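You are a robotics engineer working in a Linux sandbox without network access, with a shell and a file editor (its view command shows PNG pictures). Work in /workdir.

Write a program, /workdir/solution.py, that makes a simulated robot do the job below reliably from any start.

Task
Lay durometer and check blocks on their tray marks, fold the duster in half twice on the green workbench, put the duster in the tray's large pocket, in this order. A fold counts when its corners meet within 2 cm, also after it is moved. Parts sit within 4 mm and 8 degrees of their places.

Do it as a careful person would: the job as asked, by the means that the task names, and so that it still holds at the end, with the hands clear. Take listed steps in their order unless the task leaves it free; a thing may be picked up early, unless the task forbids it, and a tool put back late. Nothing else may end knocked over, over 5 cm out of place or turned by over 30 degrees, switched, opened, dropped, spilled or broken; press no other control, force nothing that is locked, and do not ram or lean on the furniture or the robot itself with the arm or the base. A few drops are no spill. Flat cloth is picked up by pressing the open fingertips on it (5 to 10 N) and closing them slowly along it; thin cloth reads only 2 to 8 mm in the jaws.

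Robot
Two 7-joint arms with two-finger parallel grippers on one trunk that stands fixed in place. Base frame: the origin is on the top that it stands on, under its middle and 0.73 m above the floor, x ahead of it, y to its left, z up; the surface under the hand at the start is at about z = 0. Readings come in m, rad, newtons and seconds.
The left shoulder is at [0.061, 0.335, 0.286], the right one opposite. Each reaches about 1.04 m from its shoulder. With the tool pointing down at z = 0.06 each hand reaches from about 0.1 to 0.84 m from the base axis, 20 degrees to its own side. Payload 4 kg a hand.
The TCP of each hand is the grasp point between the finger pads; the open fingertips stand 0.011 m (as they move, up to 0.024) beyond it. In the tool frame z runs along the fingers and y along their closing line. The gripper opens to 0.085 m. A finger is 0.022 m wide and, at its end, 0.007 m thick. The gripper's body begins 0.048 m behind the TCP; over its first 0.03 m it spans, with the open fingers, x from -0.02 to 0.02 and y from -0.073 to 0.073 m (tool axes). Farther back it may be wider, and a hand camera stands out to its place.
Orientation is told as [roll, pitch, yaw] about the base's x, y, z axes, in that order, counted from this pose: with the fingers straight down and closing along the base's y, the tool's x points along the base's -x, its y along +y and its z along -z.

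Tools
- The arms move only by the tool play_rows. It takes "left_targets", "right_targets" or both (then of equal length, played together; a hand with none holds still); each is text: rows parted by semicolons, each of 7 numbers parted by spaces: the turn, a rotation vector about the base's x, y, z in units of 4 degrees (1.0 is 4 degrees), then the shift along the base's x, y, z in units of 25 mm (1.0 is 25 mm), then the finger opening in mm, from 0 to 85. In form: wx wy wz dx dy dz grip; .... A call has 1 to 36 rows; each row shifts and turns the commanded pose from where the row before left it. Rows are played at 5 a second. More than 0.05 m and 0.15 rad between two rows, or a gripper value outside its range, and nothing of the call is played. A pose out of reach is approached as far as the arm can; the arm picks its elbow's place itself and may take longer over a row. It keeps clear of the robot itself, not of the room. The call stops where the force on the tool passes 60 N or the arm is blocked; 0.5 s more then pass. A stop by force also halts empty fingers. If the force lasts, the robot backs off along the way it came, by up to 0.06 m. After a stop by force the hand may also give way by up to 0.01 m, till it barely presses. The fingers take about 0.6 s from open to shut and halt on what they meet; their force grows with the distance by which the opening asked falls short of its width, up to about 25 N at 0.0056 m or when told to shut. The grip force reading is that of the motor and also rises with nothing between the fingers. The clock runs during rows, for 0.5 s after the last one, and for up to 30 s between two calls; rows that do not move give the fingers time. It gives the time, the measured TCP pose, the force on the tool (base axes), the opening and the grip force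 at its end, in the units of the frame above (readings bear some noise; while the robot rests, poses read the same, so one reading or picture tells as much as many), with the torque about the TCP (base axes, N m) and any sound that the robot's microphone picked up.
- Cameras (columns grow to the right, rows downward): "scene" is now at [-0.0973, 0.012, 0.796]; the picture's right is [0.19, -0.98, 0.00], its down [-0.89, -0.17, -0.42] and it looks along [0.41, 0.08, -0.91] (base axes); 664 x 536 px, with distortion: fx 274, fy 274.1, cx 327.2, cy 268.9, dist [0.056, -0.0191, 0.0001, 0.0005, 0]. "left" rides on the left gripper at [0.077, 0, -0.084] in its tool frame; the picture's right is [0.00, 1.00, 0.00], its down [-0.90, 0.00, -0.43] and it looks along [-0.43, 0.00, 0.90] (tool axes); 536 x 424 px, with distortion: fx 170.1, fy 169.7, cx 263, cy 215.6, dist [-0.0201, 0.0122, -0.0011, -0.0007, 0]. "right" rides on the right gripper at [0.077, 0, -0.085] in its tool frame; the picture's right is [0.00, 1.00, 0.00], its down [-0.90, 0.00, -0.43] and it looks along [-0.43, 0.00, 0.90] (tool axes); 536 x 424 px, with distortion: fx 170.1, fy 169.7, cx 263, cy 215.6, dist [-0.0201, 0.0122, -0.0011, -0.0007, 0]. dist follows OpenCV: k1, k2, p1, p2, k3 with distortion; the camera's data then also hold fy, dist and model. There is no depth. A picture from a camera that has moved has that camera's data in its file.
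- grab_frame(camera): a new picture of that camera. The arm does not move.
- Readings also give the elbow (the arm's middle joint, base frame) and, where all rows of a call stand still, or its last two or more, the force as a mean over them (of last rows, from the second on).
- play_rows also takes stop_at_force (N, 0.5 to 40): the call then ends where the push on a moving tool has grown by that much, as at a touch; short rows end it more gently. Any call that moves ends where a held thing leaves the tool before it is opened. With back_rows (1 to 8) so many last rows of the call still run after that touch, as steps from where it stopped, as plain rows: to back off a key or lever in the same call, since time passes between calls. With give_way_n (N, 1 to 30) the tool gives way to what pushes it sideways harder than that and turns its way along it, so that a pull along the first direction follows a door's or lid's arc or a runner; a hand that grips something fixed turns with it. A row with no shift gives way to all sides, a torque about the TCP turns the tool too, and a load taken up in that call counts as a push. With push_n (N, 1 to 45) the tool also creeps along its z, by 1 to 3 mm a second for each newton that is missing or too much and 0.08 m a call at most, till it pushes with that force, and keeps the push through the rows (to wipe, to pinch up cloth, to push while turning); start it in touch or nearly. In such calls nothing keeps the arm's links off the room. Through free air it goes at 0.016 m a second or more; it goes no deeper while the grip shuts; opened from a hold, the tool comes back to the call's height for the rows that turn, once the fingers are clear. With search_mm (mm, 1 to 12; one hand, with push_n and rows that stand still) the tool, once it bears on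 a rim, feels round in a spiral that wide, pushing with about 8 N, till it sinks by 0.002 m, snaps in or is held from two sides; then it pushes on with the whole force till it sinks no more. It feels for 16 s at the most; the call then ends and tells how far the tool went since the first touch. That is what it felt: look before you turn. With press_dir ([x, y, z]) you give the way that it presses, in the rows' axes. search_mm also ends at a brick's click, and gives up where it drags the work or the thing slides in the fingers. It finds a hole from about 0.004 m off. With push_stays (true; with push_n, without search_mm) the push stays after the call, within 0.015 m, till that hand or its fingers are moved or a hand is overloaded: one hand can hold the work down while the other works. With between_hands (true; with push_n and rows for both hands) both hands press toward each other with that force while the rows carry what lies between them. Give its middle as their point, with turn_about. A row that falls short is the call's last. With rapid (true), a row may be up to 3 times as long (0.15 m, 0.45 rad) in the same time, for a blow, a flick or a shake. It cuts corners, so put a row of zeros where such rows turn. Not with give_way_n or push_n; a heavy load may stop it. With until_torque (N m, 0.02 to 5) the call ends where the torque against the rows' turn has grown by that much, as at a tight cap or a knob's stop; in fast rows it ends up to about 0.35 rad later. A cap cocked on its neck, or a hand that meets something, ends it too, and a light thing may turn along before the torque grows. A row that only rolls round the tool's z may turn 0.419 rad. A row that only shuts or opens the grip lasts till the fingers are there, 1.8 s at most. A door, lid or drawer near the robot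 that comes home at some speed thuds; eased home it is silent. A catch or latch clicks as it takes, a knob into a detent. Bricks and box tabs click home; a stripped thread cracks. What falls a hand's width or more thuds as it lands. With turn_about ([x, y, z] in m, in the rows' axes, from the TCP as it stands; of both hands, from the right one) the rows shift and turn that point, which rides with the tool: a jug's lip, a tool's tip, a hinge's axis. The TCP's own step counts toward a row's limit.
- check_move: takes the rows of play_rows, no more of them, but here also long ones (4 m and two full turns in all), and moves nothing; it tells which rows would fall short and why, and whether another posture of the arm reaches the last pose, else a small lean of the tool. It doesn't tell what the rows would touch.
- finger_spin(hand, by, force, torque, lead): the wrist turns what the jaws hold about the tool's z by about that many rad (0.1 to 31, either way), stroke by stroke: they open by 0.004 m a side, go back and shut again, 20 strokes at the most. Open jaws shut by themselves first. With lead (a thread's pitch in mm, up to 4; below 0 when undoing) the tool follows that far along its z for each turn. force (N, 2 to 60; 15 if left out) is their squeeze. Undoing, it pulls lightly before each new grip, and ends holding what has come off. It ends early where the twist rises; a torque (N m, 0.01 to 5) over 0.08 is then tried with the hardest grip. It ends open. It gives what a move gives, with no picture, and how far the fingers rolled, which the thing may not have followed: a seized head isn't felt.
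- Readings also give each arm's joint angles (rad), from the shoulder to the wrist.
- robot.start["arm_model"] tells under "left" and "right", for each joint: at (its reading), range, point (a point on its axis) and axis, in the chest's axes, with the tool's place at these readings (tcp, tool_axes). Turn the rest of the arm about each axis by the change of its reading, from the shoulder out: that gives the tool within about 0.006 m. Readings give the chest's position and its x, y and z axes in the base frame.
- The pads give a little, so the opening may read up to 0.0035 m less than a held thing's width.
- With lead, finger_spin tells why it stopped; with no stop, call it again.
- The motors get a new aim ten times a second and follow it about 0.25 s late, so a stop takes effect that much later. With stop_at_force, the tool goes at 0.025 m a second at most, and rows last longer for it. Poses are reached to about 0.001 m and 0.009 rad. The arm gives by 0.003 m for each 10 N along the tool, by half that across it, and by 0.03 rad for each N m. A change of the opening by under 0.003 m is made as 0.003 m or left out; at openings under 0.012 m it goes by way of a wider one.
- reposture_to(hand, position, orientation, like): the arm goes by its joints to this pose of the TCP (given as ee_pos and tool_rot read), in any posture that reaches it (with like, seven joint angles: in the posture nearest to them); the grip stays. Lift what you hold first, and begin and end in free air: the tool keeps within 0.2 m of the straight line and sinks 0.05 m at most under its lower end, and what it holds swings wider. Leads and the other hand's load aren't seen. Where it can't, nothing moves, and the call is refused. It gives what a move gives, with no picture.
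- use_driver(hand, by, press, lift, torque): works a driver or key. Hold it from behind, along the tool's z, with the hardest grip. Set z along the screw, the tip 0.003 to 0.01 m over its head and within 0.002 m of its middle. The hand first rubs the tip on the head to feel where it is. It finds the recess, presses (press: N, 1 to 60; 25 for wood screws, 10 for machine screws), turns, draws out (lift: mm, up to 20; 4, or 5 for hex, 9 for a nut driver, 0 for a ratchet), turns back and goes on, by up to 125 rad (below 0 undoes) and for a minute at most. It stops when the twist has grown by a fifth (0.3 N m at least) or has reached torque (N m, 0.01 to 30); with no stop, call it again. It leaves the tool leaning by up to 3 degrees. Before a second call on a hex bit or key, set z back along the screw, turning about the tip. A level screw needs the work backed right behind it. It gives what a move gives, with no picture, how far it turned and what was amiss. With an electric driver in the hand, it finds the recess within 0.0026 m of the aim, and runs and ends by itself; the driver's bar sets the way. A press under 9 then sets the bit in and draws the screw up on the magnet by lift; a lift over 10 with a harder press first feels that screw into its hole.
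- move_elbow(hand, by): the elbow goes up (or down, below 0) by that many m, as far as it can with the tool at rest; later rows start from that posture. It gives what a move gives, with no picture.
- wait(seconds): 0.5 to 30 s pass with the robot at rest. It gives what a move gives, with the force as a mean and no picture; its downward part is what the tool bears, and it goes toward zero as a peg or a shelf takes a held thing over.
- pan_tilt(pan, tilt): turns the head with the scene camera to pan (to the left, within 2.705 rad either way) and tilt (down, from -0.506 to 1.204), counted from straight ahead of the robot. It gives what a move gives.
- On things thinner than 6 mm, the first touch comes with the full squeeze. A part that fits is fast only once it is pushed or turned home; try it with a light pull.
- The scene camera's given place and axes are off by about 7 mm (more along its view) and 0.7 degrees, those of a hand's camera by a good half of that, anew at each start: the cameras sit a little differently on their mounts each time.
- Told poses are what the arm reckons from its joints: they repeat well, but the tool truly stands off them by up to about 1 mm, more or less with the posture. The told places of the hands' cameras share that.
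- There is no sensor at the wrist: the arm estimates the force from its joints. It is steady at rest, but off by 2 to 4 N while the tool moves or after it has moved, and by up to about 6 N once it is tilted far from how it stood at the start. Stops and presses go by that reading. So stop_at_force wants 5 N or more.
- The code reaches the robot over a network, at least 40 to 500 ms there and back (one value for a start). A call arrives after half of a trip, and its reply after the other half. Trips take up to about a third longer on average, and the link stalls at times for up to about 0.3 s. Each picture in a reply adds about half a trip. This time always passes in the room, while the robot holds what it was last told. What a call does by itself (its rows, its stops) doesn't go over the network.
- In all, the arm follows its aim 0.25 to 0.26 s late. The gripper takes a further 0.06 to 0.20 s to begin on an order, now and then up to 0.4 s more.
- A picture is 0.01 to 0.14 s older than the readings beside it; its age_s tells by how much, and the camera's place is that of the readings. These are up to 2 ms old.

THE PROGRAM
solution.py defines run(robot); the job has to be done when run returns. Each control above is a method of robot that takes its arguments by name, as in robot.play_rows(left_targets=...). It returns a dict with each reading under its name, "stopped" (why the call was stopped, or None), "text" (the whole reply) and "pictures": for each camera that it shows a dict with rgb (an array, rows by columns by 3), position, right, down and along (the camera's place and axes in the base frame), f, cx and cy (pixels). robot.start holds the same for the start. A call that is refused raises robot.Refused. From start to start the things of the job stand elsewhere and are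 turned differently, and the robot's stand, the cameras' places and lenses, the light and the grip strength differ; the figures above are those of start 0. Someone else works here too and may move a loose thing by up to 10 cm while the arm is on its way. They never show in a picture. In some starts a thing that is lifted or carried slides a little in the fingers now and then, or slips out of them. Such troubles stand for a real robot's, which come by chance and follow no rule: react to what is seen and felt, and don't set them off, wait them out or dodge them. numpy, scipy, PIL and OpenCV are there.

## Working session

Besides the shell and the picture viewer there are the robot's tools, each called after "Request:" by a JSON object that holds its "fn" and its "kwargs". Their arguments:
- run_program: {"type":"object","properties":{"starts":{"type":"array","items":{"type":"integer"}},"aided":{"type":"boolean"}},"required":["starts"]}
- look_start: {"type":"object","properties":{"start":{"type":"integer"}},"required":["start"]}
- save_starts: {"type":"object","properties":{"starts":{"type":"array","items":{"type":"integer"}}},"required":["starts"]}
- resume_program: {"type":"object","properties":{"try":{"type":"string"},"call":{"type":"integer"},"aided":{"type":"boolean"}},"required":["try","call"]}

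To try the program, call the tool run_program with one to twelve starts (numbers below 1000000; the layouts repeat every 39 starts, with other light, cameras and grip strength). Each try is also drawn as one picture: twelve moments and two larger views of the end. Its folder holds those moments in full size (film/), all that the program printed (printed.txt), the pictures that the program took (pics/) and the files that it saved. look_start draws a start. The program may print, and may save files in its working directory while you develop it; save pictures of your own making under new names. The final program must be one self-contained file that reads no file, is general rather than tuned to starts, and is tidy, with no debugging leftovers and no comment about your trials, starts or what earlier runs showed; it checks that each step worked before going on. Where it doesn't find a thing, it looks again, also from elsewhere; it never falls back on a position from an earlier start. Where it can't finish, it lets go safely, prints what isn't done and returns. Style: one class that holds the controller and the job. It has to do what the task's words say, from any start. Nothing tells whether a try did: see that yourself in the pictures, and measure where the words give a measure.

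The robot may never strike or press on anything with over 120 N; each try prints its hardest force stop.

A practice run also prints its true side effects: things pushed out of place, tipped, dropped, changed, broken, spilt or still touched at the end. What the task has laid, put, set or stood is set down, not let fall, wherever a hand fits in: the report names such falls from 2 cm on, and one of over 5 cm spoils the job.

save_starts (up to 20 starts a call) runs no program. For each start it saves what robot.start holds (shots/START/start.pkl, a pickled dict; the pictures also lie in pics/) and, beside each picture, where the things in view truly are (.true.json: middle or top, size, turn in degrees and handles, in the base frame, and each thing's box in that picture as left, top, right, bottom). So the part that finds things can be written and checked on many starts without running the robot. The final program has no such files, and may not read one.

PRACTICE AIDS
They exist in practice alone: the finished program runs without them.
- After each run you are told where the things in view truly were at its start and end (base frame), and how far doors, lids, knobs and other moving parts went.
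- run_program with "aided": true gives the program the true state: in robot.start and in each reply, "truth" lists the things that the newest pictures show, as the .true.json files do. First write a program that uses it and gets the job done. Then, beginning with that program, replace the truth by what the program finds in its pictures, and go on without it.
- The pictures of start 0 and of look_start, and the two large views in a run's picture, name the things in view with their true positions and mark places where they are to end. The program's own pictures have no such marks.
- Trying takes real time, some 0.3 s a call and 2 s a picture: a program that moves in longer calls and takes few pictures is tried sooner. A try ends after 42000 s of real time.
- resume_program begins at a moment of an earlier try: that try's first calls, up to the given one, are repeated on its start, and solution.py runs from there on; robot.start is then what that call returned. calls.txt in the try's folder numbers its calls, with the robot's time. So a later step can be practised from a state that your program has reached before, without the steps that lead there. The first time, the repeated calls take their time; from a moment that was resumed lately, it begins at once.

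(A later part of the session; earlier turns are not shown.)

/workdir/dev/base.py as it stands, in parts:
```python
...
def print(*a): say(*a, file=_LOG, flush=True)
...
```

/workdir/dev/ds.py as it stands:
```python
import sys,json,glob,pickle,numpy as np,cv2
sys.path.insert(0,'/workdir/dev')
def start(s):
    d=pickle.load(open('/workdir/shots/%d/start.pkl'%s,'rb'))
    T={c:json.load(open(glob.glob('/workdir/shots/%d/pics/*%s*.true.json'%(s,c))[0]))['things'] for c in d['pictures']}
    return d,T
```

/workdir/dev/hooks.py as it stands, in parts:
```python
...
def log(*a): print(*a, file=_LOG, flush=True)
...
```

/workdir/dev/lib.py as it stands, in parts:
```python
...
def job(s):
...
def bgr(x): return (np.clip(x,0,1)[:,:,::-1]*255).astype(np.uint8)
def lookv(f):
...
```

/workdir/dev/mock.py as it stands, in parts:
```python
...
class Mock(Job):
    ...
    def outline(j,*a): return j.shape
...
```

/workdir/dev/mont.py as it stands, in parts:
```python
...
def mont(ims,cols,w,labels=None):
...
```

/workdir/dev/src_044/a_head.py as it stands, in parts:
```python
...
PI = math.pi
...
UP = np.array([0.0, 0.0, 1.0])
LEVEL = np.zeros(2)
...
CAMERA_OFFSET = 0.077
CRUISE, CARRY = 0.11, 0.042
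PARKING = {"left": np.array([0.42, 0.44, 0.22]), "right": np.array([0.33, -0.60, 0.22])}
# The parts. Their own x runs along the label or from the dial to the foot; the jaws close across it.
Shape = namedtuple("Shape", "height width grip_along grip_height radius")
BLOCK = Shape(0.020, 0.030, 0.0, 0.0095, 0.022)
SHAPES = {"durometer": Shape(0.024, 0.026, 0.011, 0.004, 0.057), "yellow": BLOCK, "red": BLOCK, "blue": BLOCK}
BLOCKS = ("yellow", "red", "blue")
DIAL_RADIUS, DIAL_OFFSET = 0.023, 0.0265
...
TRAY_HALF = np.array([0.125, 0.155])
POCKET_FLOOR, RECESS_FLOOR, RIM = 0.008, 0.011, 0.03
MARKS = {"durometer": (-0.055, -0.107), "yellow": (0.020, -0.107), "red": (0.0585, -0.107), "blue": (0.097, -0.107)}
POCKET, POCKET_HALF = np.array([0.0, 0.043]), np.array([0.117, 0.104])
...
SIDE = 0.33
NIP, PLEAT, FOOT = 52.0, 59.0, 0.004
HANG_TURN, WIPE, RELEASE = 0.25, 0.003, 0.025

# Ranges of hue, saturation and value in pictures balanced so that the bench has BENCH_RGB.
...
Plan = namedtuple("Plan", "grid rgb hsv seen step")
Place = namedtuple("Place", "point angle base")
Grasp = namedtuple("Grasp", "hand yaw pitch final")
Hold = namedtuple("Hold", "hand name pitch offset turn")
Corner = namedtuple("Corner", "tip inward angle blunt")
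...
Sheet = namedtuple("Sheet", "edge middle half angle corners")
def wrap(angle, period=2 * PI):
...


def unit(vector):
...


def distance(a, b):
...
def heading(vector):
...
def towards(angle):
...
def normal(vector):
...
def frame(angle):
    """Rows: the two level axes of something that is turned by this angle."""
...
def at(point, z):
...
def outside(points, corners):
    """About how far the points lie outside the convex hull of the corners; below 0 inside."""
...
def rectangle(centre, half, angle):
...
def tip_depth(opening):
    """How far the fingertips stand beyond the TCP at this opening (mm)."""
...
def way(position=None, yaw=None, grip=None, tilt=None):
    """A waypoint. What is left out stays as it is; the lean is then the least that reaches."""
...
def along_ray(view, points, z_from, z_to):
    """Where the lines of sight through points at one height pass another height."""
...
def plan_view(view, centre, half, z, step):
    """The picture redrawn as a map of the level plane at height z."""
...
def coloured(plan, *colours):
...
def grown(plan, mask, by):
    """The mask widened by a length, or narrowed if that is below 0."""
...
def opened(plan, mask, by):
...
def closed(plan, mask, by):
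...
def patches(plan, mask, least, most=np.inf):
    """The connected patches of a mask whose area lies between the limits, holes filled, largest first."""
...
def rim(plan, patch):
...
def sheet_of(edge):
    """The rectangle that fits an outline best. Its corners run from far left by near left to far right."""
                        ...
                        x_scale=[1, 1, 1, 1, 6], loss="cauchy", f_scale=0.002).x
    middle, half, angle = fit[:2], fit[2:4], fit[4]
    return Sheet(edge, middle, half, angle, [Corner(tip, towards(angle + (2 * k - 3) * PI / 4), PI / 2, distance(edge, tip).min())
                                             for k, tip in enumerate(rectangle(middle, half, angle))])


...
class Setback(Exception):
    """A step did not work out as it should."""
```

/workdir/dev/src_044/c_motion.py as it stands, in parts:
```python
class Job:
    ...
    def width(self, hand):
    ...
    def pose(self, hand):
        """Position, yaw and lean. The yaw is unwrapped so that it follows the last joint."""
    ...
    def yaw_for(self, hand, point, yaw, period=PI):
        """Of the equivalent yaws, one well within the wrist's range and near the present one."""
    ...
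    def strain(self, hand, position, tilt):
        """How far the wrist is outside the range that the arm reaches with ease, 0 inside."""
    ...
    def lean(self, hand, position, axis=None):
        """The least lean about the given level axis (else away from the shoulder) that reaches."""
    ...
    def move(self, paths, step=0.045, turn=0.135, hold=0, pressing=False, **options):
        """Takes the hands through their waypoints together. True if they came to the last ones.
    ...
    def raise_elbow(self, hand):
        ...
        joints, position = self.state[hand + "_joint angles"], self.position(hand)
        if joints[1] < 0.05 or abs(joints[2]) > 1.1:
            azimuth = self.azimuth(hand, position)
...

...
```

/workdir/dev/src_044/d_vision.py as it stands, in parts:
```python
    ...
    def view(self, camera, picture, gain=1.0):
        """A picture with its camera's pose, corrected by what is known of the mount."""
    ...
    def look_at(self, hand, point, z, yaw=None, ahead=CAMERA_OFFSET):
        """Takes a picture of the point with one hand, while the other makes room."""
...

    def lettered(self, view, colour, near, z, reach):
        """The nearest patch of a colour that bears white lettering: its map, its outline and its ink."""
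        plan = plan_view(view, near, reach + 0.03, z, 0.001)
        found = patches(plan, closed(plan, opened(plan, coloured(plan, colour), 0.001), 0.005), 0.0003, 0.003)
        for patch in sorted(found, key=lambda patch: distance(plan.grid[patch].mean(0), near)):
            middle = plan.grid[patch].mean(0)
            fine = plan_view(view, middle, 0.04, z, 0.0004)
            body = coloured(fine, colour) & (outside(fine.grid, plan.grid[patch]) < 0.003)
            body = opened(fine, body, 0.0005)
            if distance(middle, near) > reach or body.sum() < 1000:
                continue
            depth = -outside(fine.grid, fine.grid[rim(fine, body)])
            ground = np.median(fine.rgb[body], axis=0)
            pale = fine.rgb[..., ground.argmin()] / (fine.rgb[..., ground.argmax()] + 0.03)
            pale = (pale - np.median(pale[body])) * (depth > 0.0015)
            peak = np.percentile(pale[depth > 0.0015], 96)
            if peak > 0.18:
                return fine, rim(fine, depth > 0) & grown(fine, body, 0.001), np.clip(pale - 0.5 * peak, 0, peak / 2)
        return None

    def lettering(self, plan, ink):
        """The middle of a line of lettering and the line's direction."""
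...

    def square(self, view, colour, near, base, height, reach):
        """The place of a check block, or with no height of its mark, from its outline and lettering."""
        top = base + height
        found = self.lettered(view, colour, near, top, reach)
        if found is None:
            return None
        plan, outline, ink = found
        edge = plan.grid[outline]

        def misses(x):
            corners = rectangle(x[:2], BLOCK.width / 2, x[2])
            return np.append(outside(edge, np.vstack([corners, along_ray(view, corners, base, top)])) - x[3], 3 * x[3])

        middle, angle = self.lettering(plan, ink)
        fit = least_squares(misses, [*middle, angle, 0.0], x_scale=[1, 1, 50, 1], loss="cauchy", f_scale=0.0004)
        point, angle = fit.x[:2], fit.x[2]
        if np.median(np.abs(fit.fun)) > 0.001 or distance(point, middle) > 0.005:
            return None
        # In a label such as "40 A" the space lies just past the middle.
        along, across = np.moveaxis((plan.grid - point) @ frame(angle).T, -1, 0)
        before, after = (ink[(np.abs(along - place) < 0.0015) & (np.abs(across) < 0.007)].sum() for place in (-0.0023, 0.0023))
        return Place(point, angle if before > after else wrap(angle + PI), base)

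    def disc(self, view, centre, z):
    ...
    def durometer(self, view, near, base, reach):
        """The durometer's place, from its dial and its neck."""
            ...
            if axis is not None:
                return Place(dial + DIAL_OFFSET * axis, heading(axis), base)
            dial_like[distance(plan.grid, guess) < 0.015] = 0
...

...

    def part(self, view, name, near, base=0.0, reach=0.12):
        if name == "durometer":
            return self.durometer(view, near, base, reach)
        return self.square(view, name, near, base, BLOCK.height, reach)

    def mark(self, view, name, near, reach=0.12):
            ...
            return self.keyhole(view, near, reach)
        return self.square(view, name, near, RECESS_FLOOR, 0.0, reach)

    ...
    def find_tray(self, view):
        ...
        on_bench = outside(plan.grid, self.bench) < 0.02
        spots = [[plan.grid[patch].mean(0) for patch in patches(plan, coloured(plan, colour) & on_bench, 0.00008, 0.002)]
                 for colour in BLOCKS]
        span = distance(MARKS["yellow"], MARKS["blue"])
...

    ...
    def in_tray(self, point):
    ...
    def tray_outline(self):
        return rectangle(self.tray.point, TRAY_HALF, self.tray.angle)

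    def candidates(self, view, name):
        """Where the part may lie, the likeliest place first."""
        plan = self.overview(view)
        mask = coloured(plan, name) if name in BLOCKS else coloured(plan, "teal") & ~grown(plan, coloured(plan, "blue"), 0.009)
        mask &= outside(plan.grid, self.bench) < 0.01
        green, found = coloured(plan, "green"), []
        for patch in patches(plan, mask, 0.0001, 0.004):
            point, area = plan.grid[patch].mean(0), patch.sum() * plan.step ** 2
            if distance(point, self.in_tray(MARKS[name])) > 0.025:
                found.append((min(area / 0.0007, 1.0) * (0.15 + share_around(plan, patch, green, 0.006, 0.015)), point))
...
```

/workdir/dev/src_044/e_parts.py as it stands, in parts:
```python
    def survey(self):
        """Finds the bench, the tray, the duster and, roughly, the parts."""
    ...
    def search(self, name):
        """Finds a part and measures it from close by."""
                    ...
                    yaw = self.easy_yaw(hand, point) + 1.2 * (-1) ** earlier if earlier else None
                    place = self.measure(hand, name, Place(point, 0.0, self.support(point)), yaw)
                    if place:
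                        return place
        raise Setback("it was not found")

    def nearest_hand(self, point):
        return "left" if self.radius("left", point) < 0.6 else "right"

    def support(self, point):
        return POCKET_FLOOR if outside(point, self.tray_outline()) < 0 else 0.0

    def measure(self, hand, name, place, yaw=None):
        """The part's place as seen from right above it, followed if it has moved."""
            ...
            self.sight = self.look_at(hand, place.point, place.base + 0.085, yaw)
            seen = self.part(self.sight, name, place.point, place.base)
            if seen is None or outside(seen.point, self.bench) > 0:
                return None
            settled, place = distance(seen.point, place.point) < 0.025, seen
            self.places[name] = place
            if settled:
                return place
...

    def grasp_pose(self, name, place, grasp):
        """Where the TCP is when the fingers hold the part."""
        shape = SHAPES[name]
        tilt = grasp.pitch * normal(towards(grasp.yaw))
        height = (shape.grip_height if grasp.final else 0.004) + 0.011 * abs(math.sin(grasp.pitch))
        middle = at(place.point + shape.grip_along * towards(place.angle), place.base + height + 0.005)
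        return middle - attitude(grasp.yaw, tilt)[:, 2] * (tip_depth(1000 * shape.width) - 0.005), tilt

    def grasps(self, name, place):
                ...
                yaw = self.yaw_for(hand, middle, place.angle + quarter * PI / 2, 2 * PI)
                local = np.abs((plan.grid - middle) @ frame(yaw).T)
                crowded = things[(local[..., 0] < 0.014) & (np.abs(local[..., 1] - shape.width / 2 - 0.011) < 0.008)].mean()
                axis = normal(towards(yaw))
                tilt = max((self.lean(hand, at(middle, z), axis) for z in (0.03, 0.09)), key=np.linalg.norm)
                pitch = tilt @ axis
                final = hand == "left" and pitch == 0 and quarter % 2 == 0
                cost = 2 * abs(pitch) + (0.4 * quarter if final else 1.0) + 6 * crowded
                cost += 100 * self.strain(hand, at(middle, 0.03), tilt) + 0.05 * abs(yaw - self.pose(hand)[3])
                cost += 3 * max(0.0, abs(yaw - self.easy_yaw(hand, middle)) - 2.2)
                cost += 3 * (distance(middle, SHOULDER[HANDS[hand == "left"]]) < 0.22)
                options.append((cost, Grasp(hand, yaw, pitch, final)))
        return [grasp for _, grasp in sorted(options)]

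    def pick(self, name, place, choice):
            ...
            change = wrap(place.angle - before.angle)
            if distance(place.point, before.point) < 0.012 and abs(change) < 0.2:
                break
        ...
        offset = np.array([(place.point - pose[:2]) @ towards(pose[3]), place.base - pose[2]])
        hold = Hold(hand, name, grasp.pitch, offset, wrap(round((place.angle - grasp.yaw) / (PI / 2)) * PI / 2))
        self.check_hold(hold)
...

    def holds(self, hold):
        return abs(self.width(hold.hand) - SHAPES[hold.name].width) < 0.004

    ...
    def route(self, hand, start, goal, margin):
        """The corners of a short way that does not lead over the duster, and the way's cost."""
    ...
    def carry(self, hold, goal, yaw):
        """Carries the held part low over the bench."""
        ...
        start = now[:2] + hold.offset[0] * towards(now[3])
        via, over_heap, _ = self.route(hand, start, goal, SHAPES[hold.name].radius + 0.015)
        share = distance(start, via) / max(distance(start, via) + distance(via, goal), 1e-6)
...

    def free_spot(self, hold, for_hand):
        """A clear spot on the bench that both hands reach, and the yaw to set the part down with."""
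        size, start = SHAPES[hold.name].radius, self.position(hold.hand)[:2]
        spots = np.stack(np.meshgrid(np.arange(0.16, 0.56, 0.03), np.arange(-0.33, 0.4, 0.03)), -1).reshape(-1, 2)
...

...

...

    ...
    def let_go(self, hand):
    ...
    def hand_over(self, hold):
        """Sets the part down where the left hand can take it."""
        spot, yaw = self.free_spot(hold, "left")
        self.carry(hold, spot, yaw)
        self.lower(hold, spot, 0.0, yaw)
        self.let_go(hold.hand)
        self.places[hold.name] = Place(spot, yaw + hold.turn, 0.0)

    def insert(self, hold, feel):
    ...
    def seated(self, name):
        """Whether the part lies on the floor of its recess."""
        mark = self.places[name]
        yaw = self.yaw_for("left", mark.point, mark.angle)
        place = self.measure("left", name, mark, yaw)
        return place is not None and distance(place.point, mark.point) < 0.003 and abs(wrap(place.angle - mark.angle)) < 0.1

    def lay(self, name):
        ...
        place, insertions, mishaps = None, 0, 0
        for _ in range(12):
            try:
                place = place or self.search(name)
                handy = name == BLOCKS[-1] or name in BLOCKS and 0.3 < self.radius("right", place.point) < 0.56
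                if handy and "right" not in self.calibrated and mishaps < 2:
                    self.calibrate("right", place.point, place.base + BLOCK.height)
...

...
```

```bash
cd /workdir/dev; cat > t_corner2.py <<'E'
from t_corner import *
def point(edge,tip,r=.015,reach=.04):
    best=(999,None)
    for i in np.flatnonzero(distance(edge,tip)<reach):
        run=np.roll(edge,-i,axis=0); far=run[distance(run,edge[i])>r]
        a=math.degrees(math.acos(np.clip(unit(far[0]-edge[i])@unit(far[-1]-edge[i]),-1,1)))
        if a<best[0]: best=(a,edge[i])
    return best
R=[]
for run in ('045',):
    for f in sorted(glob.glob('/workdir/runs/%s_start*/log.txt'%run)):
        s=int(re.search(r'start(\d+)',f)[1])
        for l in open(f):
            m=re.match(r'(\d+) sheet .*S\(\((-?\d+) (-?\d+)\).* E([\d.]+)\) view(\d+) \(',l)
            if not m or float(m[4])<.86: continue
            j,v,d=full(run,s,int(m[5]))
            sh=sheet_of(j.outline(v,np.array([float(m[2]),float(m[3])])/1000,.32,.0015))
            C=np.array([t for t in d['truth'] if t['name']=='duster'][0]['own_corners']); out=[]
            for c in sh.corners:
                q=C[distance(C,c.tip).argmin()]; a,p=point(sh.edge,c.tip); a2,_=point(sh.edge,c.tip,.025)
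                qq=along_ray(v,q[:2],q[2],.001)
                if p is not None and c.blunt<.036: R.append((round(a),round(a2),round(1000*c.blunt),round(1000*distance(qq,p)),round(1000*q[2]),s,int(m[5])))
print('angle15 angle25 gap truth-to-point z')
for r in sorted(R)[45:]: print(r)
print(np.array(sorted(R)[:45]).max(0))
E
python3 t_corner2.py | column -c 200
```

```text
bash: column: command not found
Exception ignored on flushing sys.stdout:
BrokenPipeError: [Errno 32] Broken pipe
```

```bash
cd /workdir/dev; python3 t_corner2.py | paste - - -
```

```text
angle15 angle25 gap truth-to-point z	(101, 101, 7, 30, 8, 5, 9)	(101, 103, 1, 2, 3, 14, 17)
(101, 103, 17, 1, 19, 11, 31)	(101, 103, 17, 5, 2, 11, 31)	(105, 93, 1, 6, 12, 8, 21)
(105, 124, 17, 2, 35, 12, 23)	(106, 97, 3, 17, 1, 36, 13)	(106, 97, 6, 6, 4, 2, 25)
(106, 104, 4, 4, 1, 8, 19)	(106, 107, 14, 4, 1, 8, 20)	(107, 100, 9, 4, 4, 2, 26)
(107, 100, 9, 4, 8, 6, 15)	(107, 103, 3, 3, 1, 2, 19)	(107, 103, 4, 3, 1, 6, 15)
(107, 103, 4, 3, 3, 14, 18)	(107, 103, 8, 6, 1, 14, 12)	(107, 103, 9, 2, 1, 12, 23)
(107, 104, 6, 1, 1, 8, 21)	(107, 107, 0, 2, 1, 8, 20)	(107, 107, 7, 7, 3, 12, 23)
(107, 111, 35, 25, 18, 8, 9)	(107, 116, 9, 3, 1, 12, 25)	(107, 126, 29, 5, 25, 14, 10)
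(108, 100, 1, 4, 2, 6, 16)	(111, 104, 10, 7, 1, 12, 25)	(112, 97, 3, 5, 21, 36, 13)
(112, 100, 2, 3, 1, 2, 26)	(112, 100, 15, 5, 12, 8, 10)	(112, 103, 6, 3, 1, 6, 17)
(112, 107, 2, 3, 1, 8, 21)	(112, 110, 11, 6, 1, 5, 11)	(112, 118, 21, 1, 1, 8, 19)
(112, 124, 27, 3, 30, 3, 28)	(112, 126, 25, 4, 30, 2, 25)	(113, 104, 12, 5, 21, 12, 14)
(113, 120, 12, 5, 15, 13, 31)	(116, 120, 23, 48, 2, 8, 19)	(118, 103, 3, 2, 1, 8, 15)
(118, 107, 4, 5, 1, 6, 16)	(118, 110, 20, 4, 1, 14, 12)	(118, 110, 33, 8, 1, 6, 16)
(118, 114, 34, 21, 18, 36, 12)	(118, 120, 22, 6, 21, 2, 19)	(121, 126, 15, 14, 14, 13, 31)
(122, 103, 4, 9, 1, 3, 29)	(122, 107, 4, 3, 1, 14, 18)	(123, 107, 2, 7, 1, 6, 17)
(123, 117, 33, 32, 19, 12, 14)	(125, 122, 20, 25, 16, 36, 12)	(129, 116, 3, 5, 19, 8, 21)
(130, 114, 1, 5, 20, 8, 20)	(132, 133, 12, 13, 31, 5, 9)	(133, 130, 33, 33, 22, 2, 25)
(133, 140, 20, 30, 19, 3, 28)	(141, 131, 12, 6, 1, 2, 26)	(164, 159, 35, 21, 10, 2, 19)
[101 100  11  35  25  36  31]		
```

```bash
cd /workdir; cp -r src dev/src_045; python3 - <<'E'
import re
def sub(f, old, new, count=1):
    s=open(f).read(); assert s.count(old)>=1, (f, old); 
    assert count!=1 or s.count(old)==1, ('multi', f, old)
    open(f,'w').write(s.replace(old,new))
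A,C,D,P='src/a_head.py','src/c_motion.py','src/d_vision.py','src/e_parts.py'
sub(A,'''Shape = namedtuple("Shape", "height width grip_along grip_height radius")
BLOCK = Shape(0.020, 0.030, 0.0, 0.0095, 0.022)
SHAPES = {"durometer": Shape(0.024, 0.026, 0.011, 0.004, 0.057), "yellow": BLOCK, "red": BLOCK, "blue": BLOCK}
''','''# A block that has tumbled falls onto its next face once it is tipped by a certain angle.
Shape = namedtuple("Shape", "length width height grip_along grip_height radius tipping")
BLOCK = Shape(0.030, 0.030, 0.020, 0.0, 0.0095, 0.022, 0.0)
ON_SIDE, UPSIDE_DOWN = BLOCK._replace(length=0.020, height=0.030, tipping=0.87), BLOCK._replace(tipping=1.25)
SHAPES = {"durometer": Shape(0.103, 0.026, 0.024, 0.011, 0.004, 0.057, 0.0), "yellow": BLOCK, "red": BLOCK, "blue": BLOCK}
''')
sub(A,'CRUISE, CARRY = 0.11, 0.042','CRUISE, CARRY, STEEPEST = 0.11, 0.042, 0.87')
sub(A,'POCKET_FLOOR, RECESS_FLOOR, RIM = 0.008, 0.011, 0.03','POCKET_FLOOR, RECESS_FLOOR, FOAM, RIM = 0.008, 0.011, 0.017, 0.03')
sub(A,'HANG_TURN, WIPE, RELEASE = 0.25, 0.003, 0.025\n','')
sub(A,'''Place = namedtuple("Place", "point angle base")
Grasp = namedtuple("Grasp", "hand yaw pitch final")
Hold = namedtuple("Hold", "hand name pitch offset turn")''','''Place = namedtuple("Place", "point angle base shape", defaults=[None])
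Grasp = namedtuple("Grasp", "hand yaw pitch width final")
Hold = namedtuple("Hold", "hand name shape width pitch offset turn")''')
sub(A,'''    middle, half, angle = fit[:2], fit[2:4], fit[4]
    return Sheet(edge, middle, half, angle, [Corner(tip, towards(angle + (2 * k - 3) * PI / 4), PI / 2, distance(edge, tip).min())
                                             for k, tip in enumerate(rectangle(middle, half, angle))])
''','''    return framed(edge, fit[:2], fit[2:4], fit[4])


def framed(edge, middle, half, angle):
    return Sheet(edge, middle, half, angle, [Corner(tip, towards(angle + (2 * k - 3) * PI / 4), PI / 2, distance(edge, tip).min())
                                             for k, tip in enumerate(rectangle(middle, half, angle))])


def full_size(sheet):
    """The square that a nearly spread duster should fill, going by the better of its far corners."""
    k, half = 0 if sheet.corners[0].blunt < sheet.corners[3].blunt else 3, np.maximum(sheet.half, SIDE / 2 - 0.004)
    return framed(sheet.edge, sheet.corners[k].tip - rectangle(LEVEL, half, sheet.angle)[k], half, sheet.angle)
''')
sub(C,'joints[1] < 0.05','joints[1] < -0.2')

# ---- vision
sub(D,'''    def lettered(self, view, colour, near, z, reach):
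        """The nearest patch of a colour that bears white lettering: its map, its outline and its ink."""
        plan = plan_view(view, near, reach + 0.03, z, 0.001)
        found = patches(plan, closed(plan, opened(plan, coloured(plan, colour), 0.001), 0.005), 0.0003, 0.003)
        for patch in sorted(found, key=lambda patch: distance(plan.grid[patch].mean(0), near)):
            middle = plan.grid[patch].mean(0)
            fine = plan_view(view, middle, 0.04, z, 0.0004)
            body = coloured(fine, colour) & (outside(fine.grid, plan.grid[patch]) < 0.003)
            body = opened(fine, body, 0.0005)
            if distance(middle, near) > reach or body.sum() < 1000:
                continue
            depth = -outside(fine.grid, fine.grid[rim(fine, body)])
            ground = np.median(fine.rgb[body], axis=0)
            pale = fine.rgb[..., ground.argmin()] / (fine.rgb[..., ground.argmax()] + 0.03)
            pale = (pale - np.median(pale[body])) * (depth > 0.0015)
            peak = np.percentile(pale[depth > 0.0015], 96)
            if peak > 0.18:
                return fine, rim(fine, depth > 0) & grown(fine, body, 0.001), np.clip(pale - 0.5 * peak, 0, peak / 2)
        return None
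''','''    def spots(self, view, colour, near, z, reach):
        """The patches of a colour about a block's size, nearest first: each one's map, its outline and the ink of its lettering."""
        plan = plan_view(view, near, reach + 0.03, z, 0.001)
        found = patches(plan, closed(plan, opened(plan, coloured(plan, colour), 0.001), 0.005), 0.0003, 0.003)
        for patch in sorted(found, key=lambda patch: distance(plan.grid[patch].mean(0), near)):
            middle = plan.grid[patch].mean(0)
            fine = plan_view(view, middle, 0.04, z, 0.0004)
            body = coloured(fine, colour) & (outside(fine.grid, plan.grid[patch]) < 0.003)
            body = opened(fine, body, 0.0005)
            if distance(middle, near) > reach or body.sum() < 1000:
                continue
            depth = -outside(fine.grid, fine.grid[rim(fine, body)])
            ground = np.median(fine.rgb[body], axis=0)
            pale = fine.rgb[..., ground.argmin()] / (fine.rgb[..., ground.argmax()] + 0.03)
            pale = (pale - np.median(pale[body])) * (depth > 0.0015)
            peak = np.percentile(pale[depth > 0.0015], 96)
            ink = np.clip(pale - 0.5 * peak, 0, peak / 2) if peak > 0.18 else None
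            yield fine, fine.grid[rim(fine, depth > 0) & grown(fine, body, 0.001)], ink

    def lettered(self, view, colour, near, z, reach):
        return next((spot for spot in self.spots(view, colour, near, z, reach) if spot[2] is not None), None)
''')
sub(D,'''    def square(self, view, colour, near, base, height, reach):
        """The place of a check block, or with no height of its mark, from its outline and lettering."""
        top = base + height
        found = self.lettered(view, colour, near, top, reach)
        if found is None:
            return None
        plan, outline, ink = found
        edge = plan.grid[outline]

        def misses(x):
            corners = rectangle(x[:2], BLOCK.width / 2, x[2])
            return np.append(outside(edge, np.vstack([corners, along_ray(view, corners, base, top)])) - x[3], 3 * x[3])

        middle, angle = self.lettering(plan, ink)
        fit = least_squares(misses, [*middle, angle, 0.0], x_scale=[1, 1, 50, 1], loss="cauchy", f_scale=0.0004)
        point, angle = fit.x[:2], fit.x[2]
        if np.median(np.abs(fit.fun)) > 0.001 or distance(point, middle) > 0.005:
            return None
''','''    def fit_box(self, view, edge, z, guess):
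        """The place of a box whose outline, mapped at height z, matches this one best, and by how much it misses."""
        def misses(x):
            corners = rectangle(x[:2], np.array(guess.shape[:2]) / 2, x[2])
            corners = [along_ray(view, corners, guess.base + height, z) for height in (0.0, guess.shape.height)]
            return np.append(outside(edge, np.vstack(corners)) - x[3], 3 * x[3])

        fit = least_squares(misses, [*guess.point, guess.angle, 0.0], x_scale=[1, 1, 50, 1], loss="cauchy", f_scale=0.0004)
        return guess._replace(point=fit.x[:2], angle=fit.x[2]), np.median(np.abs(fit.fun)), abs(fit.x[3])

    def square(self, view, colour, near, base, shape, reach):
        """The place of a check block or of its mark, from its outline and lettering."""
        top = base + shape.height
        found = self.lettered(view, colour, near, top, reach)
        if found is None:
            return None
        plan, edge, ink = found
        guess = Place(*self.lettering(plan, ink), base, shape)
        (point, angle, _, _), miss, _ = self.fit_box(view, edge, top, guess)
        if miss > 0.001 or distance(point, guess.point) > 0.005:
            return None
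''')
sub(D,'''        return Place(point, angle if before > after else wrap(angle + PI), base)
''','''        return Place(point, angle if before > after else wrap(angle + PI), base, shape)

    def tumbled(self, view, colour, near, reach):
        """The place of a block that shows no lettering on top. Its angle is the one next to that of the place nearby."""
        z = near.base + BLOCK.height
        for _, edge, _ in self.spots(view, colour, near.point, z, reach):
            fits = [self.fit_box(view, edge, z, Place(edge.mean(0), angle, near.base, shape))
                    for shape, count in ((ON_SIDE, 4), (UPSIDE_DOWN, 2)) for angle in np.arange(count) * PI / 4]
            place, miss, excess = min(fits, key=lambda fit: fit[1] + fit[2] / 4)
            if miss < 0.001 and excess < 0.0025:
                return place._replace(angle=near.angle + wrap(place.angle - near.angle, PI if place.shape is ON_SIDE else PI / 2))
        return None
''')
sub(D,'return Place(dial + DIAL_OFFSET * axis, heading(axis), base)','return Place(dial + DIAL_OFFSET * axis, heading(axis), base, SHAPES["durometer"])')
sub(D,'''    def part(self, view, name, near, base=0.0, reach=0.12):
        if name == "durometer":
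            return self.durometer(view, near, base, reach)
        return self.square(view, name, near, base, BLOCK.height, reach)
''','''    def part(self, view, name, near, reach=0.12):
        if name == "durometer":
            return self.durometer(view, near.point, near.base, reach)
        upright = self.square(view, name, near.point, near.base, BLOCK, reach)
        reach = distance(upright.point, near.point) - 0.02 if upright else reach
        return reach > 0 and self.tumbled(view, name, near, reach) or upright
''')
sub(D,'return self.square(view, name, near, RECESS_FLOOR, 0.0, reach)','return self.square(view, name, near, RECESS_FLOOR, BLOCK._replace(height=0.0), reach)')
sub(D,'''        return rectangle(self.tray.point, TRAY_HALF, self.tray.angle)
''','''        return rectangle(self.tray.point, TRAY_HALF, self.tray.angle)

    def pocket_outline(self):
        return rectangle(self.in_tray(POCKET), POCKET_HALF, self.tray.angle)

    def support(self, point):
        """The height of what lies under a point: the bench, the pocket's floor or the foam with its recesses."""
        if outside(point, self.tray_outline()) > 0:
            return 0.0
        return POCKET_FLOOR if outside(point, self.pocket_outline()) < 0 else FOAM
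''')
sub(D,'''        spots = [[plan.grid[patch].mean(0) for patch in patches(plan, coloured(plan, colour) & on_bench, 0.00008, 0.002)]
                 for colour in BLOCKS]''','''        spots = [[plan.grid[patch].mean(0) for patch in patches(plan, coloured(plan, colour) & on_bench, 0.00008, 0.002)]
                 for colour in BLOCKS]''')

# ---- parts
sub(P,'''                    place = self.measure(hand, name, Place(point, 0.0, self.support(point)), yaw)
                    if place:
                        return place
        raise Setback("it was not found")
''','''                    place = self.measure(hand, name, Place(point, 0.0, self.support(point)), yaw)
                    if place:
                        return place
        place = self.measure("left", name, Place(self.in_tray(MARKS[name]), 0.0, FOAM))
        if place is None:
            raise Setback("it was not found")
        return place
''')
sub(P,'''    def support(self, point):
        return POCKET_FLOOR if outside(point, self.tray_outline()) < 0 else 0.0

''','')
sub(P,'''            seen = self.part(self.sight, name, place.point, place.base)
            if seen is None or outside(seen.point, self.bench) > 0:
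                return None
            settled, place = distance(seen.point, place.point) < 0.025, seen
            self.places[name] = place
''','''            seen = self.part(self.sight, name, place)
            if seen is None or outside(seen.point, self.bench) > 0:
                return None
            settled = distance(seen.point, place.point) < 0.025 and self.support(seen.point) == seen.base
            place = self.places[name] = seen._replace(base=self.support(seen.point))
''')
sub(P,'''    def grasp_pose(self, name, place, grasp):
        """Where the TCP is when the fingers hold the part."""
        shape = SHAPES[name]
''','''    def grasp_pose(self, place, grasp):
        """Where the TCP is when the fingers hold the part."""
        shape = place.shape
''')
sub(P,'(tip_depth(1000 * shape.width) - 0.005)','(tip_depth(1000 * grasp.width) - 0.005)')
sub(P,'''        shape = SHAPES[name]
        plan = plan_view(self.sight, place.point, 0.06, place.base + 0.015, 0.001)
        things = coloured(plan, "orange", *(BLOCKS if name == "durometer" else ("teal", *set(BLOCKS) - {name})))
''','''        shape = place.shape
        plan = plan_view(self.sight, place.point, 0.06, place.base + 0.015, 0.001)
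        things = coloured(plan, "orange", *(BLOCKS if name == "durometer" else ("teal", *set(BLOCKS) - {name})))
        for wall, middle in ((self.tray_outline(), -0.004), (self.pocket_outline(), 0.004)):
            things |= np.abs(outside(plan.grid, wall) - middle) < 0.006
''')
sub(P,'''                local = np.abs((plan.grid - middle) @ frame(yaw).T)
                crowded = things[(local[..., 0] < 0.014) & (np.abs(local[..., 1] - shape.width / 2 - 0.011) < 0.008)].mean()
                axis = normal(towards(yaw))
                tilt = max((self.lean(hand, at(middle, z), axis) for z in (0.03, 0.09)), key=np.linalg.norm)
                pitch = tilt @ axis
                final = hand == "left" and pitch == 0 and quarter % 2 == 0
                cost = 2 * abs(pitch) + (0.4 * quarter if final else 1.0) + 6 * crowded
                cost += 100 * self.strain(hand, at(middle, 0.03), tilt) + 0.05 * abs(yaw - self.pose(hand)[3])
''','''                width, local = shape.length if quarter % 2 else shape.width, np.abs((plan.grid - middle) @ frame(yaw).T)
                crowded = things[(local[..., 0] < 0.014) & (np.abs(local[..., 1] - width / 2 - 0.011) < 0.008)].mean()
                axis = normal(towards(yaw))
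                pitch = max((self.lean(hand, at(middle, z), axis) @ axis for z in (0.03, 0.09)), key=abs)
                pitch = min(pitch, STEEPEST - shape.tipping * (width == shape.width))
                final = hand == "left" and pitch == 0 and quarter % 2 == 0 and not shape.tipping and place.base < FOAM
                cost = 2 * abs(pitch) + (0.4 * quarter if final else 1.0) + 6 * crowded
                cost += 1.5 * (width != shape.width) + shape.tipping * (quarter > 0)
                cost += 100 * self.strain(hand, at(middle, 0.03), pitch * axis) + 0.05 * abs(yaw - self.pose(hand)[3])
''')
sub(P,'Grasp(hand, yaw, pitch, final)','Grasp(hand, yaw, pitch, width, final)')
sub(P,'if distance(place.point, before.point) < 0.012 and abs(change) < 0.2:','if distance(place.point, before.point) < 0.012 and abs(change) < 0.2 and place.shape == before.shape:')
sub(P,'''        shape = SHAPES[name]
        goal, tilt = self.grasp_pose(name, place, grasp)
        if not self.move({hand: [way(goal + 0.05 * UP, grasp.yaw, 1000 * shape.width + 16, tilt)''','''        goal, tilt = self.grasp_pose(place, grasp)
        if not self.move({hand: [way(goal + 0.05 * UP, grasp.yaw, 1000 * grasp.width + 16, tilt)''')
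sub(P,'hold = Hold(hand, name, grasp.pitch, offset, wrap(round((place.angle - grasp.yaw) / (PI / 2)) * PI / 2))','hold = Hold(hand, name, place.shape, grasp.width, grasp.pitch, offset, wrap(round((place.angle - grasp.yaw) / (PI / 2)) * PI / 2))')
sub(P,'abs(self.width(hold.hand) - SHAPES[hold.name].width) < 0.004','abs(self.width(hold.hand) - hold.width) < 0.004')
sub(P,'self.route(hand, start, goal, SHAPES[hold.name].radius + 0.015)','self.route(hand, start, goal, hold.shape.radius + 0.015)')
sub(P,'size, start = SHAPES[hold.name].radius, self.position','size, start = hold.shape.radius, self.position')
sub(P,'''        """Sets the part down where the left hand can take it."""
        spot, yaw = self.free_spot(hold, "left")
        self.carry(hold, spot, yaw)
        self.lower(hold, spot, 0.0, yaw)
        self.let_go(hold.hand)
        self.places[hold.name] = Place(spot, yaw + hold.turn, 0.0)
''','''        """Sets the part down where the left hand can take it. A tumbled block is tipped onto its next face."""
        tipped, tipping = hold, hold.shape.tipping * (hold.width == hold.shape.width)
        if tipping:
            middle = frame(tipping) @ (hold.offset + (0.0, hold.shape.height / 2))
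            tipped = hold._replace(pitch=hold.pitch + tipping, offset=middle - (0.0, 0.0175))
        spot, yaw = self.free_spot(tipped, "left")
        self.carry(hold, spot, yaw)
        self.lower(tipped, spot, 0.0, yaw)
        self.let_go(hold.hand)
        self.places[hold.name] = Place(spot, yaw + hold.turn * (not tipping), 0.0, hold.shape)
''')
sub(P,'''        mark = self.places[name]
        yaw = self.yaw_for("left", mark.point, mark.angle)
        place = self.measure("left", name, mark, yaw)
        return place is not None and distance(place.point, mark.point) < 0.003 and abs(wrap(place.angle - mark.angle)) < 0.1
''','''        mark = self.places[name]
        place = self.part(self.look_at("left", mark.point, mark.base + 0.085, self.yaw_for("left", mark.point, mark.angle)), name, mark)
        return (place is not None and place.shape == SHAPES[name]
                and distance(place.point, mark.point) < 0.003 and abs(wrap(place.angle - mark.angle)) < 0.1)
''')
sub(P,'for _ in range(12):\n            try:\n                place = place or','for _ in range(16):\n            try:\n                place = place or')
sub(P,'''if handy and "right" not in self.calibrated and mishaps < 2:''','''if handy and "right" not in self.calibrated and mishaps < 2 and not place.shape.tipping:''')
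E
cd dev; cat > t_tumb.py <<'E'
from lib import *
import re,time
for s,col in ((36,'yellow'),(11,'blue')):
    n=0
    for l in open('/workdir/runs/042_start%d/log.txt'%s):
        m=re.match(r'\d+ part \[view(\d+) (yellow|red|blue) \[(.*?), (.*?)\] ?([\d.]*)\] -> None',l)
        if not m: continue
        n+=1
        if n>22: break
        j,v,d=lookv('042_start%d/look_%03d.pkl'%(s,int(m[1]))); near=np.array([float(m[3]),float(m[4])]); t=time.time()
        p=j.part(v,col,Place(near,0.0,FOAM if s==11 else float(m[5])))
        print(s,m[1],near,p and (p.point,round(math.degrees(p.angle)),p.shape.tipping),round(time.time()-t,1))
# regular pictures must be unchanged
bad=0;n=0
for s in (2,3,5,6,8):
    for l in open('/workdir/runs/042_start%d/log.txt'%s):
        m=re.match(r'\d+ part \[view(\d+) (yellow|red|blue) \[(.*?), (.*?)\] ?([\d.]*)\] -> P\((\S+) (\S+)',l)
        if not m: continue
        j,v,d=lookv('042_start%d/look_%03d.pkl'%(s,int(m[1]))); near=np.array([float(m[3]),float(m[4])])
        p=j.part(v,m[2],Place(near,0.0,float(m[5] or 0))); n+=1
        q=j.tumbled(v,m[2],Place(near,0.0,float(m[5] or 0)),.05)
        if p.shape.tipping or distance(p.point*1000,[float(m[6]),float(m[7])])>.3 or not q or q.shape is ON_SIDE: print(l,p,q)
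print(n)
E
python3 t_tumb.py
```

```text
36 24 [ 0.505 -0.249] (array([ 0.5004, -0.2592]), 35, 0.87) 0.2
36 26 [ 0.502 -0.26 ] (array([ 0.5007, -0.2625]), 35, 0.87) 0.1
36 27 [-0.128 -0.498] None 0.0
36 29 [ 0.505 -0.249] (array([ 0.5157, -0.2636]), 35, 0.87) 0.1
36 33 [ 0.253 -0.034] None 0.0
36 36 [0.267 0.085] None 0.0
36 39 [ 0.474 -0.035] None 0.0
36 40 [ 0.424 -0.034] None 0.0
36 43 [ 0.506 -0.249] (array([ 0.502 , -0.2544]), 34, 0.87) 0.1
36 45 [ 0.504 -0.255] (array([ 0.5005, -0.2625]), 34, 0.87) 0.1
36 46 [ 0.231 -0.034] None 0.0
36 48 [ 0.505 -0.249] (array([ 0.5157, -0.2633]), 35, 0.87) 0.1
36 52 [ 0.24  -0.034] None 0.0
36 55 [0.268 0.084] None 0.0
36 58 [ 0.441 -0.036] None 0.0
36 61 [ 0.505 -0.249] (array([ 0.5019, -0.2544]), 34, 0.87) 0.2
36 63 [ 0.507 -0.251] (array([ 0.5007, -0.2624]), 35, 0.87) 0.2
36 64 [ 0.346 -0.034] None 0.0
36 66 [ 0.506 -0.249] (array([ 0.5156, -0.2633]), 35, 0.87) 0.1
36 70 [ 0.247 -0.034] None 0.0
36 73 [0.269 0.085] None 0.0
36 76 [ 0.468 -0.035] None 0.0
11 36 [0.509 0.518] (array([0.4691, 0.4957]), 90, 0.87) 0.1
11 38 [0.482 0.576] None 0.0
11 40 [0.508 0.517] (array([0.4696, 0.4953]), 90, 0.87) 0.1
11 43 [0.509 0.518] (array([0.4697, 0.4954]), 89, 0.87) 0.1
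11 45 [0.481 0.543] (array([0.4675, 0.4972]), -90, 0.87) 0.1
11 50 [0.472 0.591] None 0.0
11 53 [0.509 0.518] (array([0.466 , 0.4987]), 0, 1.25) 0.1
11 56 [0.509 0.518] (array([0.4695, 0.4955]), 90, 0.87) 0.1
11 59 [0.509 0.518] (array([0.4695, 0.4952]), 89, 0.87) 0.1
11 61 [0.481 0.544] (array([0.4677, 0.4973]), -89, 0.87) 0.1
11 66 [0.471 0.591] (array([0.4659, 0.4968]), -1, 1.25) 0.1
11 69 [0.509 0.518] (array([0.4705, 0.4953]), 89, 0.87) 0.1
11 72 [0.509 0.518] (array([0.4697, 0.4955]), 90, 0.87) 0.1
11 75 [0.51  0.518] (array([0.4697, 0.4952]), 89, 0.87) 0.1
11 77 [0.481 0.543] (array([0.4679, 0.4972]), -90, 0.87) 0.1
11 82 [0.471 0.591] (array([0.466 , 0.4965]), -1, 1.25) 0.1
11 85 [0.51  0.519] (array([0.4702, 0.4957]), 90, 0.87) 0.1
11 88 [0.509 0.518] (array([0.4696, 0.4954]), 90, 0.87) 0.2
11 91 [0.508 0.518] (array([0.4696, 0.4954]), 90, 0.87) 0.2
11 93 [0.481 0.543] (array([0.4677, 0.4973]), -89, 0.87) 0.2
11 98 [0.471 0.592] (array([0.4658, 0.4968]), 0, 1.25) 0.2
11 101 [0.509 0.517] (array([0.4702, 0.4953]), 90, 0.87) 0.2
108 part [view23 yellow [0.468, 0.416] 0.0110] -> P(467.9 415.7 a89.9 z11) err [ 0.9 -0.3] yaw -0.1 z 0.021 tilt 0
 Place(point=array([0.4678, 0.4157]), angle=np.float64(1.5701605040315432), base=0.011, shape=Shape(length=0.03, width=0.03, height=0.02, grip_along=0.0, grip_height=0.0095, radius=0.022, tipping=0.0)) Place(point=array([0.4726, 0.4159]), angle=np.float64(-0.0004658681699238887), base=0.011, shape=Shape(length=0.02, width=0.03, height=0.03, grip_along=0.0, grip_height=0.0095, radius=0.022, tipping=0.87))
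170 part [view33 blue [0.468, 0.492] 0.0110] -> P(468.2 492.6 a90.0 z11) err [1.2 0.6] yaw -1.0 z 0.021 tilt 0
 Place(point=array([0.4679, 0.4928]), angle=np.float64(1.5712520951116764), base=0.011, shape=Shape(length=0.03, width=0.03, height=0.02, grip_along=0.0, grip_height=0.0095, radius=0.022, tipping=0.0)) Place(point=array([0.4679, 0.4928]), angle=np.float64(0.00045575911555717497), base=0.011, shape=Shape(length=0.03, width=0.03, height=0.02, grip_along=0.0, grip_height=0.0095, radius=0.022, tipping=1.25))
136 part [view23 yellow [0.517, 0.166] 0.0110] -> P(516.1 166.1 a90.0 z11) err [0.1 0.1] yaw -0.0 z 0.021 tilt 0
 Place(point=array([0.516 , 0.1659]), angle=np.float64(1.5702308857459693), base=0.011, shape=Shape(length=0.03, width=0.03, height=0.02, grip_along=0.0, grip_height=0.0095, radius=0.022, tipping=0.0)) Place(point=array([0.5159, 0.1702]), angle=np.float64(1.5692569952028732), base=0.011, shape=Shape(length=0.02, width=0.03, height=0.03, grip_along=0.0, grip_height=0.0095, radius=0.022, tipping=0.87))
195 part [view32 blue [0.266, -0.446] 0.0000] -> P(265.6 -446.2 a167.8 z0) err [ 0.6 -0.2] yaw -0.2 z 0.01 tilt 0
 Place(point=array([ 0.2656, -0.4462]), angle=np.float64(2.9308935868062362), base=0.0, shape=Shape(length=0.03, width=0.03, height=0.02, grip_along=0.0, grip_height=0.0095, radius=0.022, tipping=0.0)) Place(point=array([ 0.268 , -0.4449]), angle=np.float64(-0.21687804930576426), base=0.0, shape=Shape(length=0.02, width=0.03, height=0.03, grip_along=0.0, grip_height=0.0095, radius=0.022, tipping=0.87))
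234 part [view35 blue [0.517, 0.241] 0.0110] -> P(516.6 241.5 a90.5 z11) err [0.6 0.5] yaw -0.5 z 0.021 tilt 0
 Place(point=array([0.5165, 0.2415]), angle=np.float64(1.5749925387797001), base=0.011, shape=Shape(length=0.03, width=0.03, height=0.02, grip_along=0.0, grip_height=0.0095, radius=0.022, tipping=0.0)) Place(point=array([0.5164, 0.236 ]), angle=np.float64(-1.5655615542391197), base=0.011, shape=Shape(length=0.02, width=0.03, height=0.03, grip_along=0.0, grip_height=0.0095, radius=0.022, tipping=0.87))
66 part [view19 yellow [0.28, -0.368] 0.0000] -> P(283.9 -371.0 a171.9 z0) err [ 4.9 -0. ] yaw -0.1 z 0.01 tilt 0
 Place(point=array([ 0.2839, -0.371 ]), angle=np.float64(3.0009102424785605), base=0.0, shape=Shape(length=0.03, width=0.03, height=0.02, grip_along=0.0, grip_height=0.0095, radius=0.022, tipping=0.0)) Place(point=array([ 0.2831, -0.3708]), angle=np.float64(-0.13369126776199503), base=0.0, shape=Shape(length=0.02, width=0.03, height=0.03, grip_along=0.0, grip_height=0.0095, radius=0.022, tipping=0.87))
153 part [view30 red [0.466, 0.253] 0.0110] -> P(467.3 252.4 a90.0 z11) err [ 0.3 -0.6] yaw 0.0 z 0.021 tilt 0
 Place(point=array([0.4672, 0.2524]), angle=np.float64(1.5714013274006413), base=0.011, shape=Shape(length=0.03, width=0.03, height=0.02, grip_along=0.0, grip_height=0.0095, radius=0.022, tipping=0.0)) Place(point=array([0.4718, 0.2522]), angle=np.float64(-0.00042238775064795675), base=0.011, shape=Shape(length=0.02, width=0.03, height=0.03, grip_along=0.0, grip_height=0.0095, radius=0.022, tipping=0.87))
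182 part [view31 red [0.417, 0.454] 0.0110] -> P(416.6 454.0 a90.0 z11) err [0.6 1. ] yaw -0.0 z 0.021 tilt 0
 Place(point=array([0.4166, 0.454 ]), angle=np.float64(1.5691442186769378), base=0.011, shape=Shape(length=0.03, width=0.03, height=0.02, grip_along=0.0, grip_height=0.0095, radius=0.022, tipping=0.0)) Place(point=array([0.4167, 0.4498]), angle=np.float64(-1.5700472604679785), base=0.011, shape=Shape(length=0.02, width=0.03, height=0.03, grip_along=0.0, grip_height=0.0095, radius=0.022, tipping=0.87))
58
```

```bash
cd /workdir/dev; cat > t_wood.py <<'E'
from lib import *
ims=[];lab=[]
def show(j,v,l):
    P=plan_view(v,j.tray.point,.2,.012,.0015); r,g,b=np.moveaxis(cv2.blur(P.rgb,(3,3)),-1,0)
    m=(g<.78*r)&(r>.12)&P.seen&(b<.31*r); m2=opened(P,m,.009)
    im=bgr(P.rgb*1.2); im[m]=im[m]//2+np.array([0,100,0],np.uint8); im[m2]=im[m2]//2+np.array([120,0,0],np.uint8)
    ims.append(im[::-1,::-1].copy()); lab.append(l)
for f in ('045_start5/look_034.pkl','045_start6/look_036.pkl','045_start21/look_011.pkl','045_start2/look_012.pkl'):
    s=int(f.split('start')[1].split('/')[0]); j,d,T=job(s); j.survey(); _,v,_=lookv(f); show(j,v,f[9:])
for s in (2,3,5,6,8,10,11,12,13,14,21,36):
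    j,d,T=job(s); j.survey(); _,v,_=lookv('042_start%d/look_%03d.pkl'%(s,3)); show(j,v,str(s))
for s in (0,1,4,7,9,15,20,25):
    j,d,T=job(s); j.survey(); show(j,j.view('left',d['pictures']['left'],j.gains['left']),'s%d'%s)
cv2.imwrite('/workdir/v/a.png',mont(ims,6,250,lab))
E
python3 t_wood.py
```

```text
Traceback (most recent call last):
  File "/workdir/dev/t_wood.py", line 13, in <module>
    j,d,T=job(s); j.survey(); show(j,j.view('left',d['pictures']['left'],j.gains['left']),'s%d'%s)
                  ~~~~~~~~^^
  File "sol", line 753, in survey
  File "sol", line 769, in find_marks
  File "sol", line 769, in <genexpr>
  File "sol", line 761, in views
  File "sol", line 467, in look
AttributeError: 'Fake' object has no attribute 'grab_frame'
```

View /workdir/v/a.png

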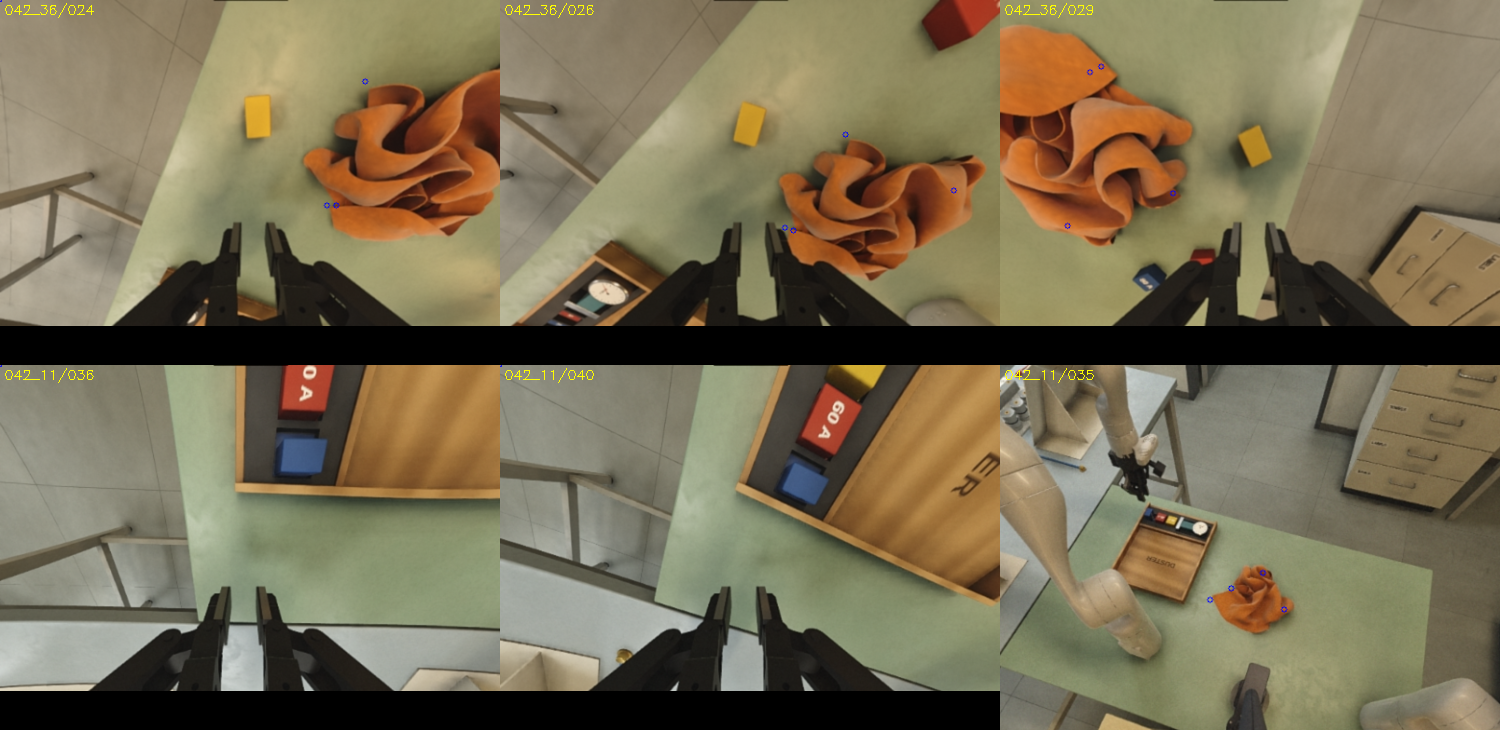

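```bash
cd /workdir/dev; python3 - <<'E'
s=open('t_wood.py').read()
s=s.replace("    j,d,T=job(s); j.survey(); show(j,j.view('left'","    j,d,T=job(s)\n    try: j.survey()\n    except Exception: print('no survey',s); continue\n    show(j,j.view('left'").replace("20,25)","20,25,26)")
open('t_wood.py','w').write(s)
E
python3 t_wood.py
```

```text
no survey 7
```

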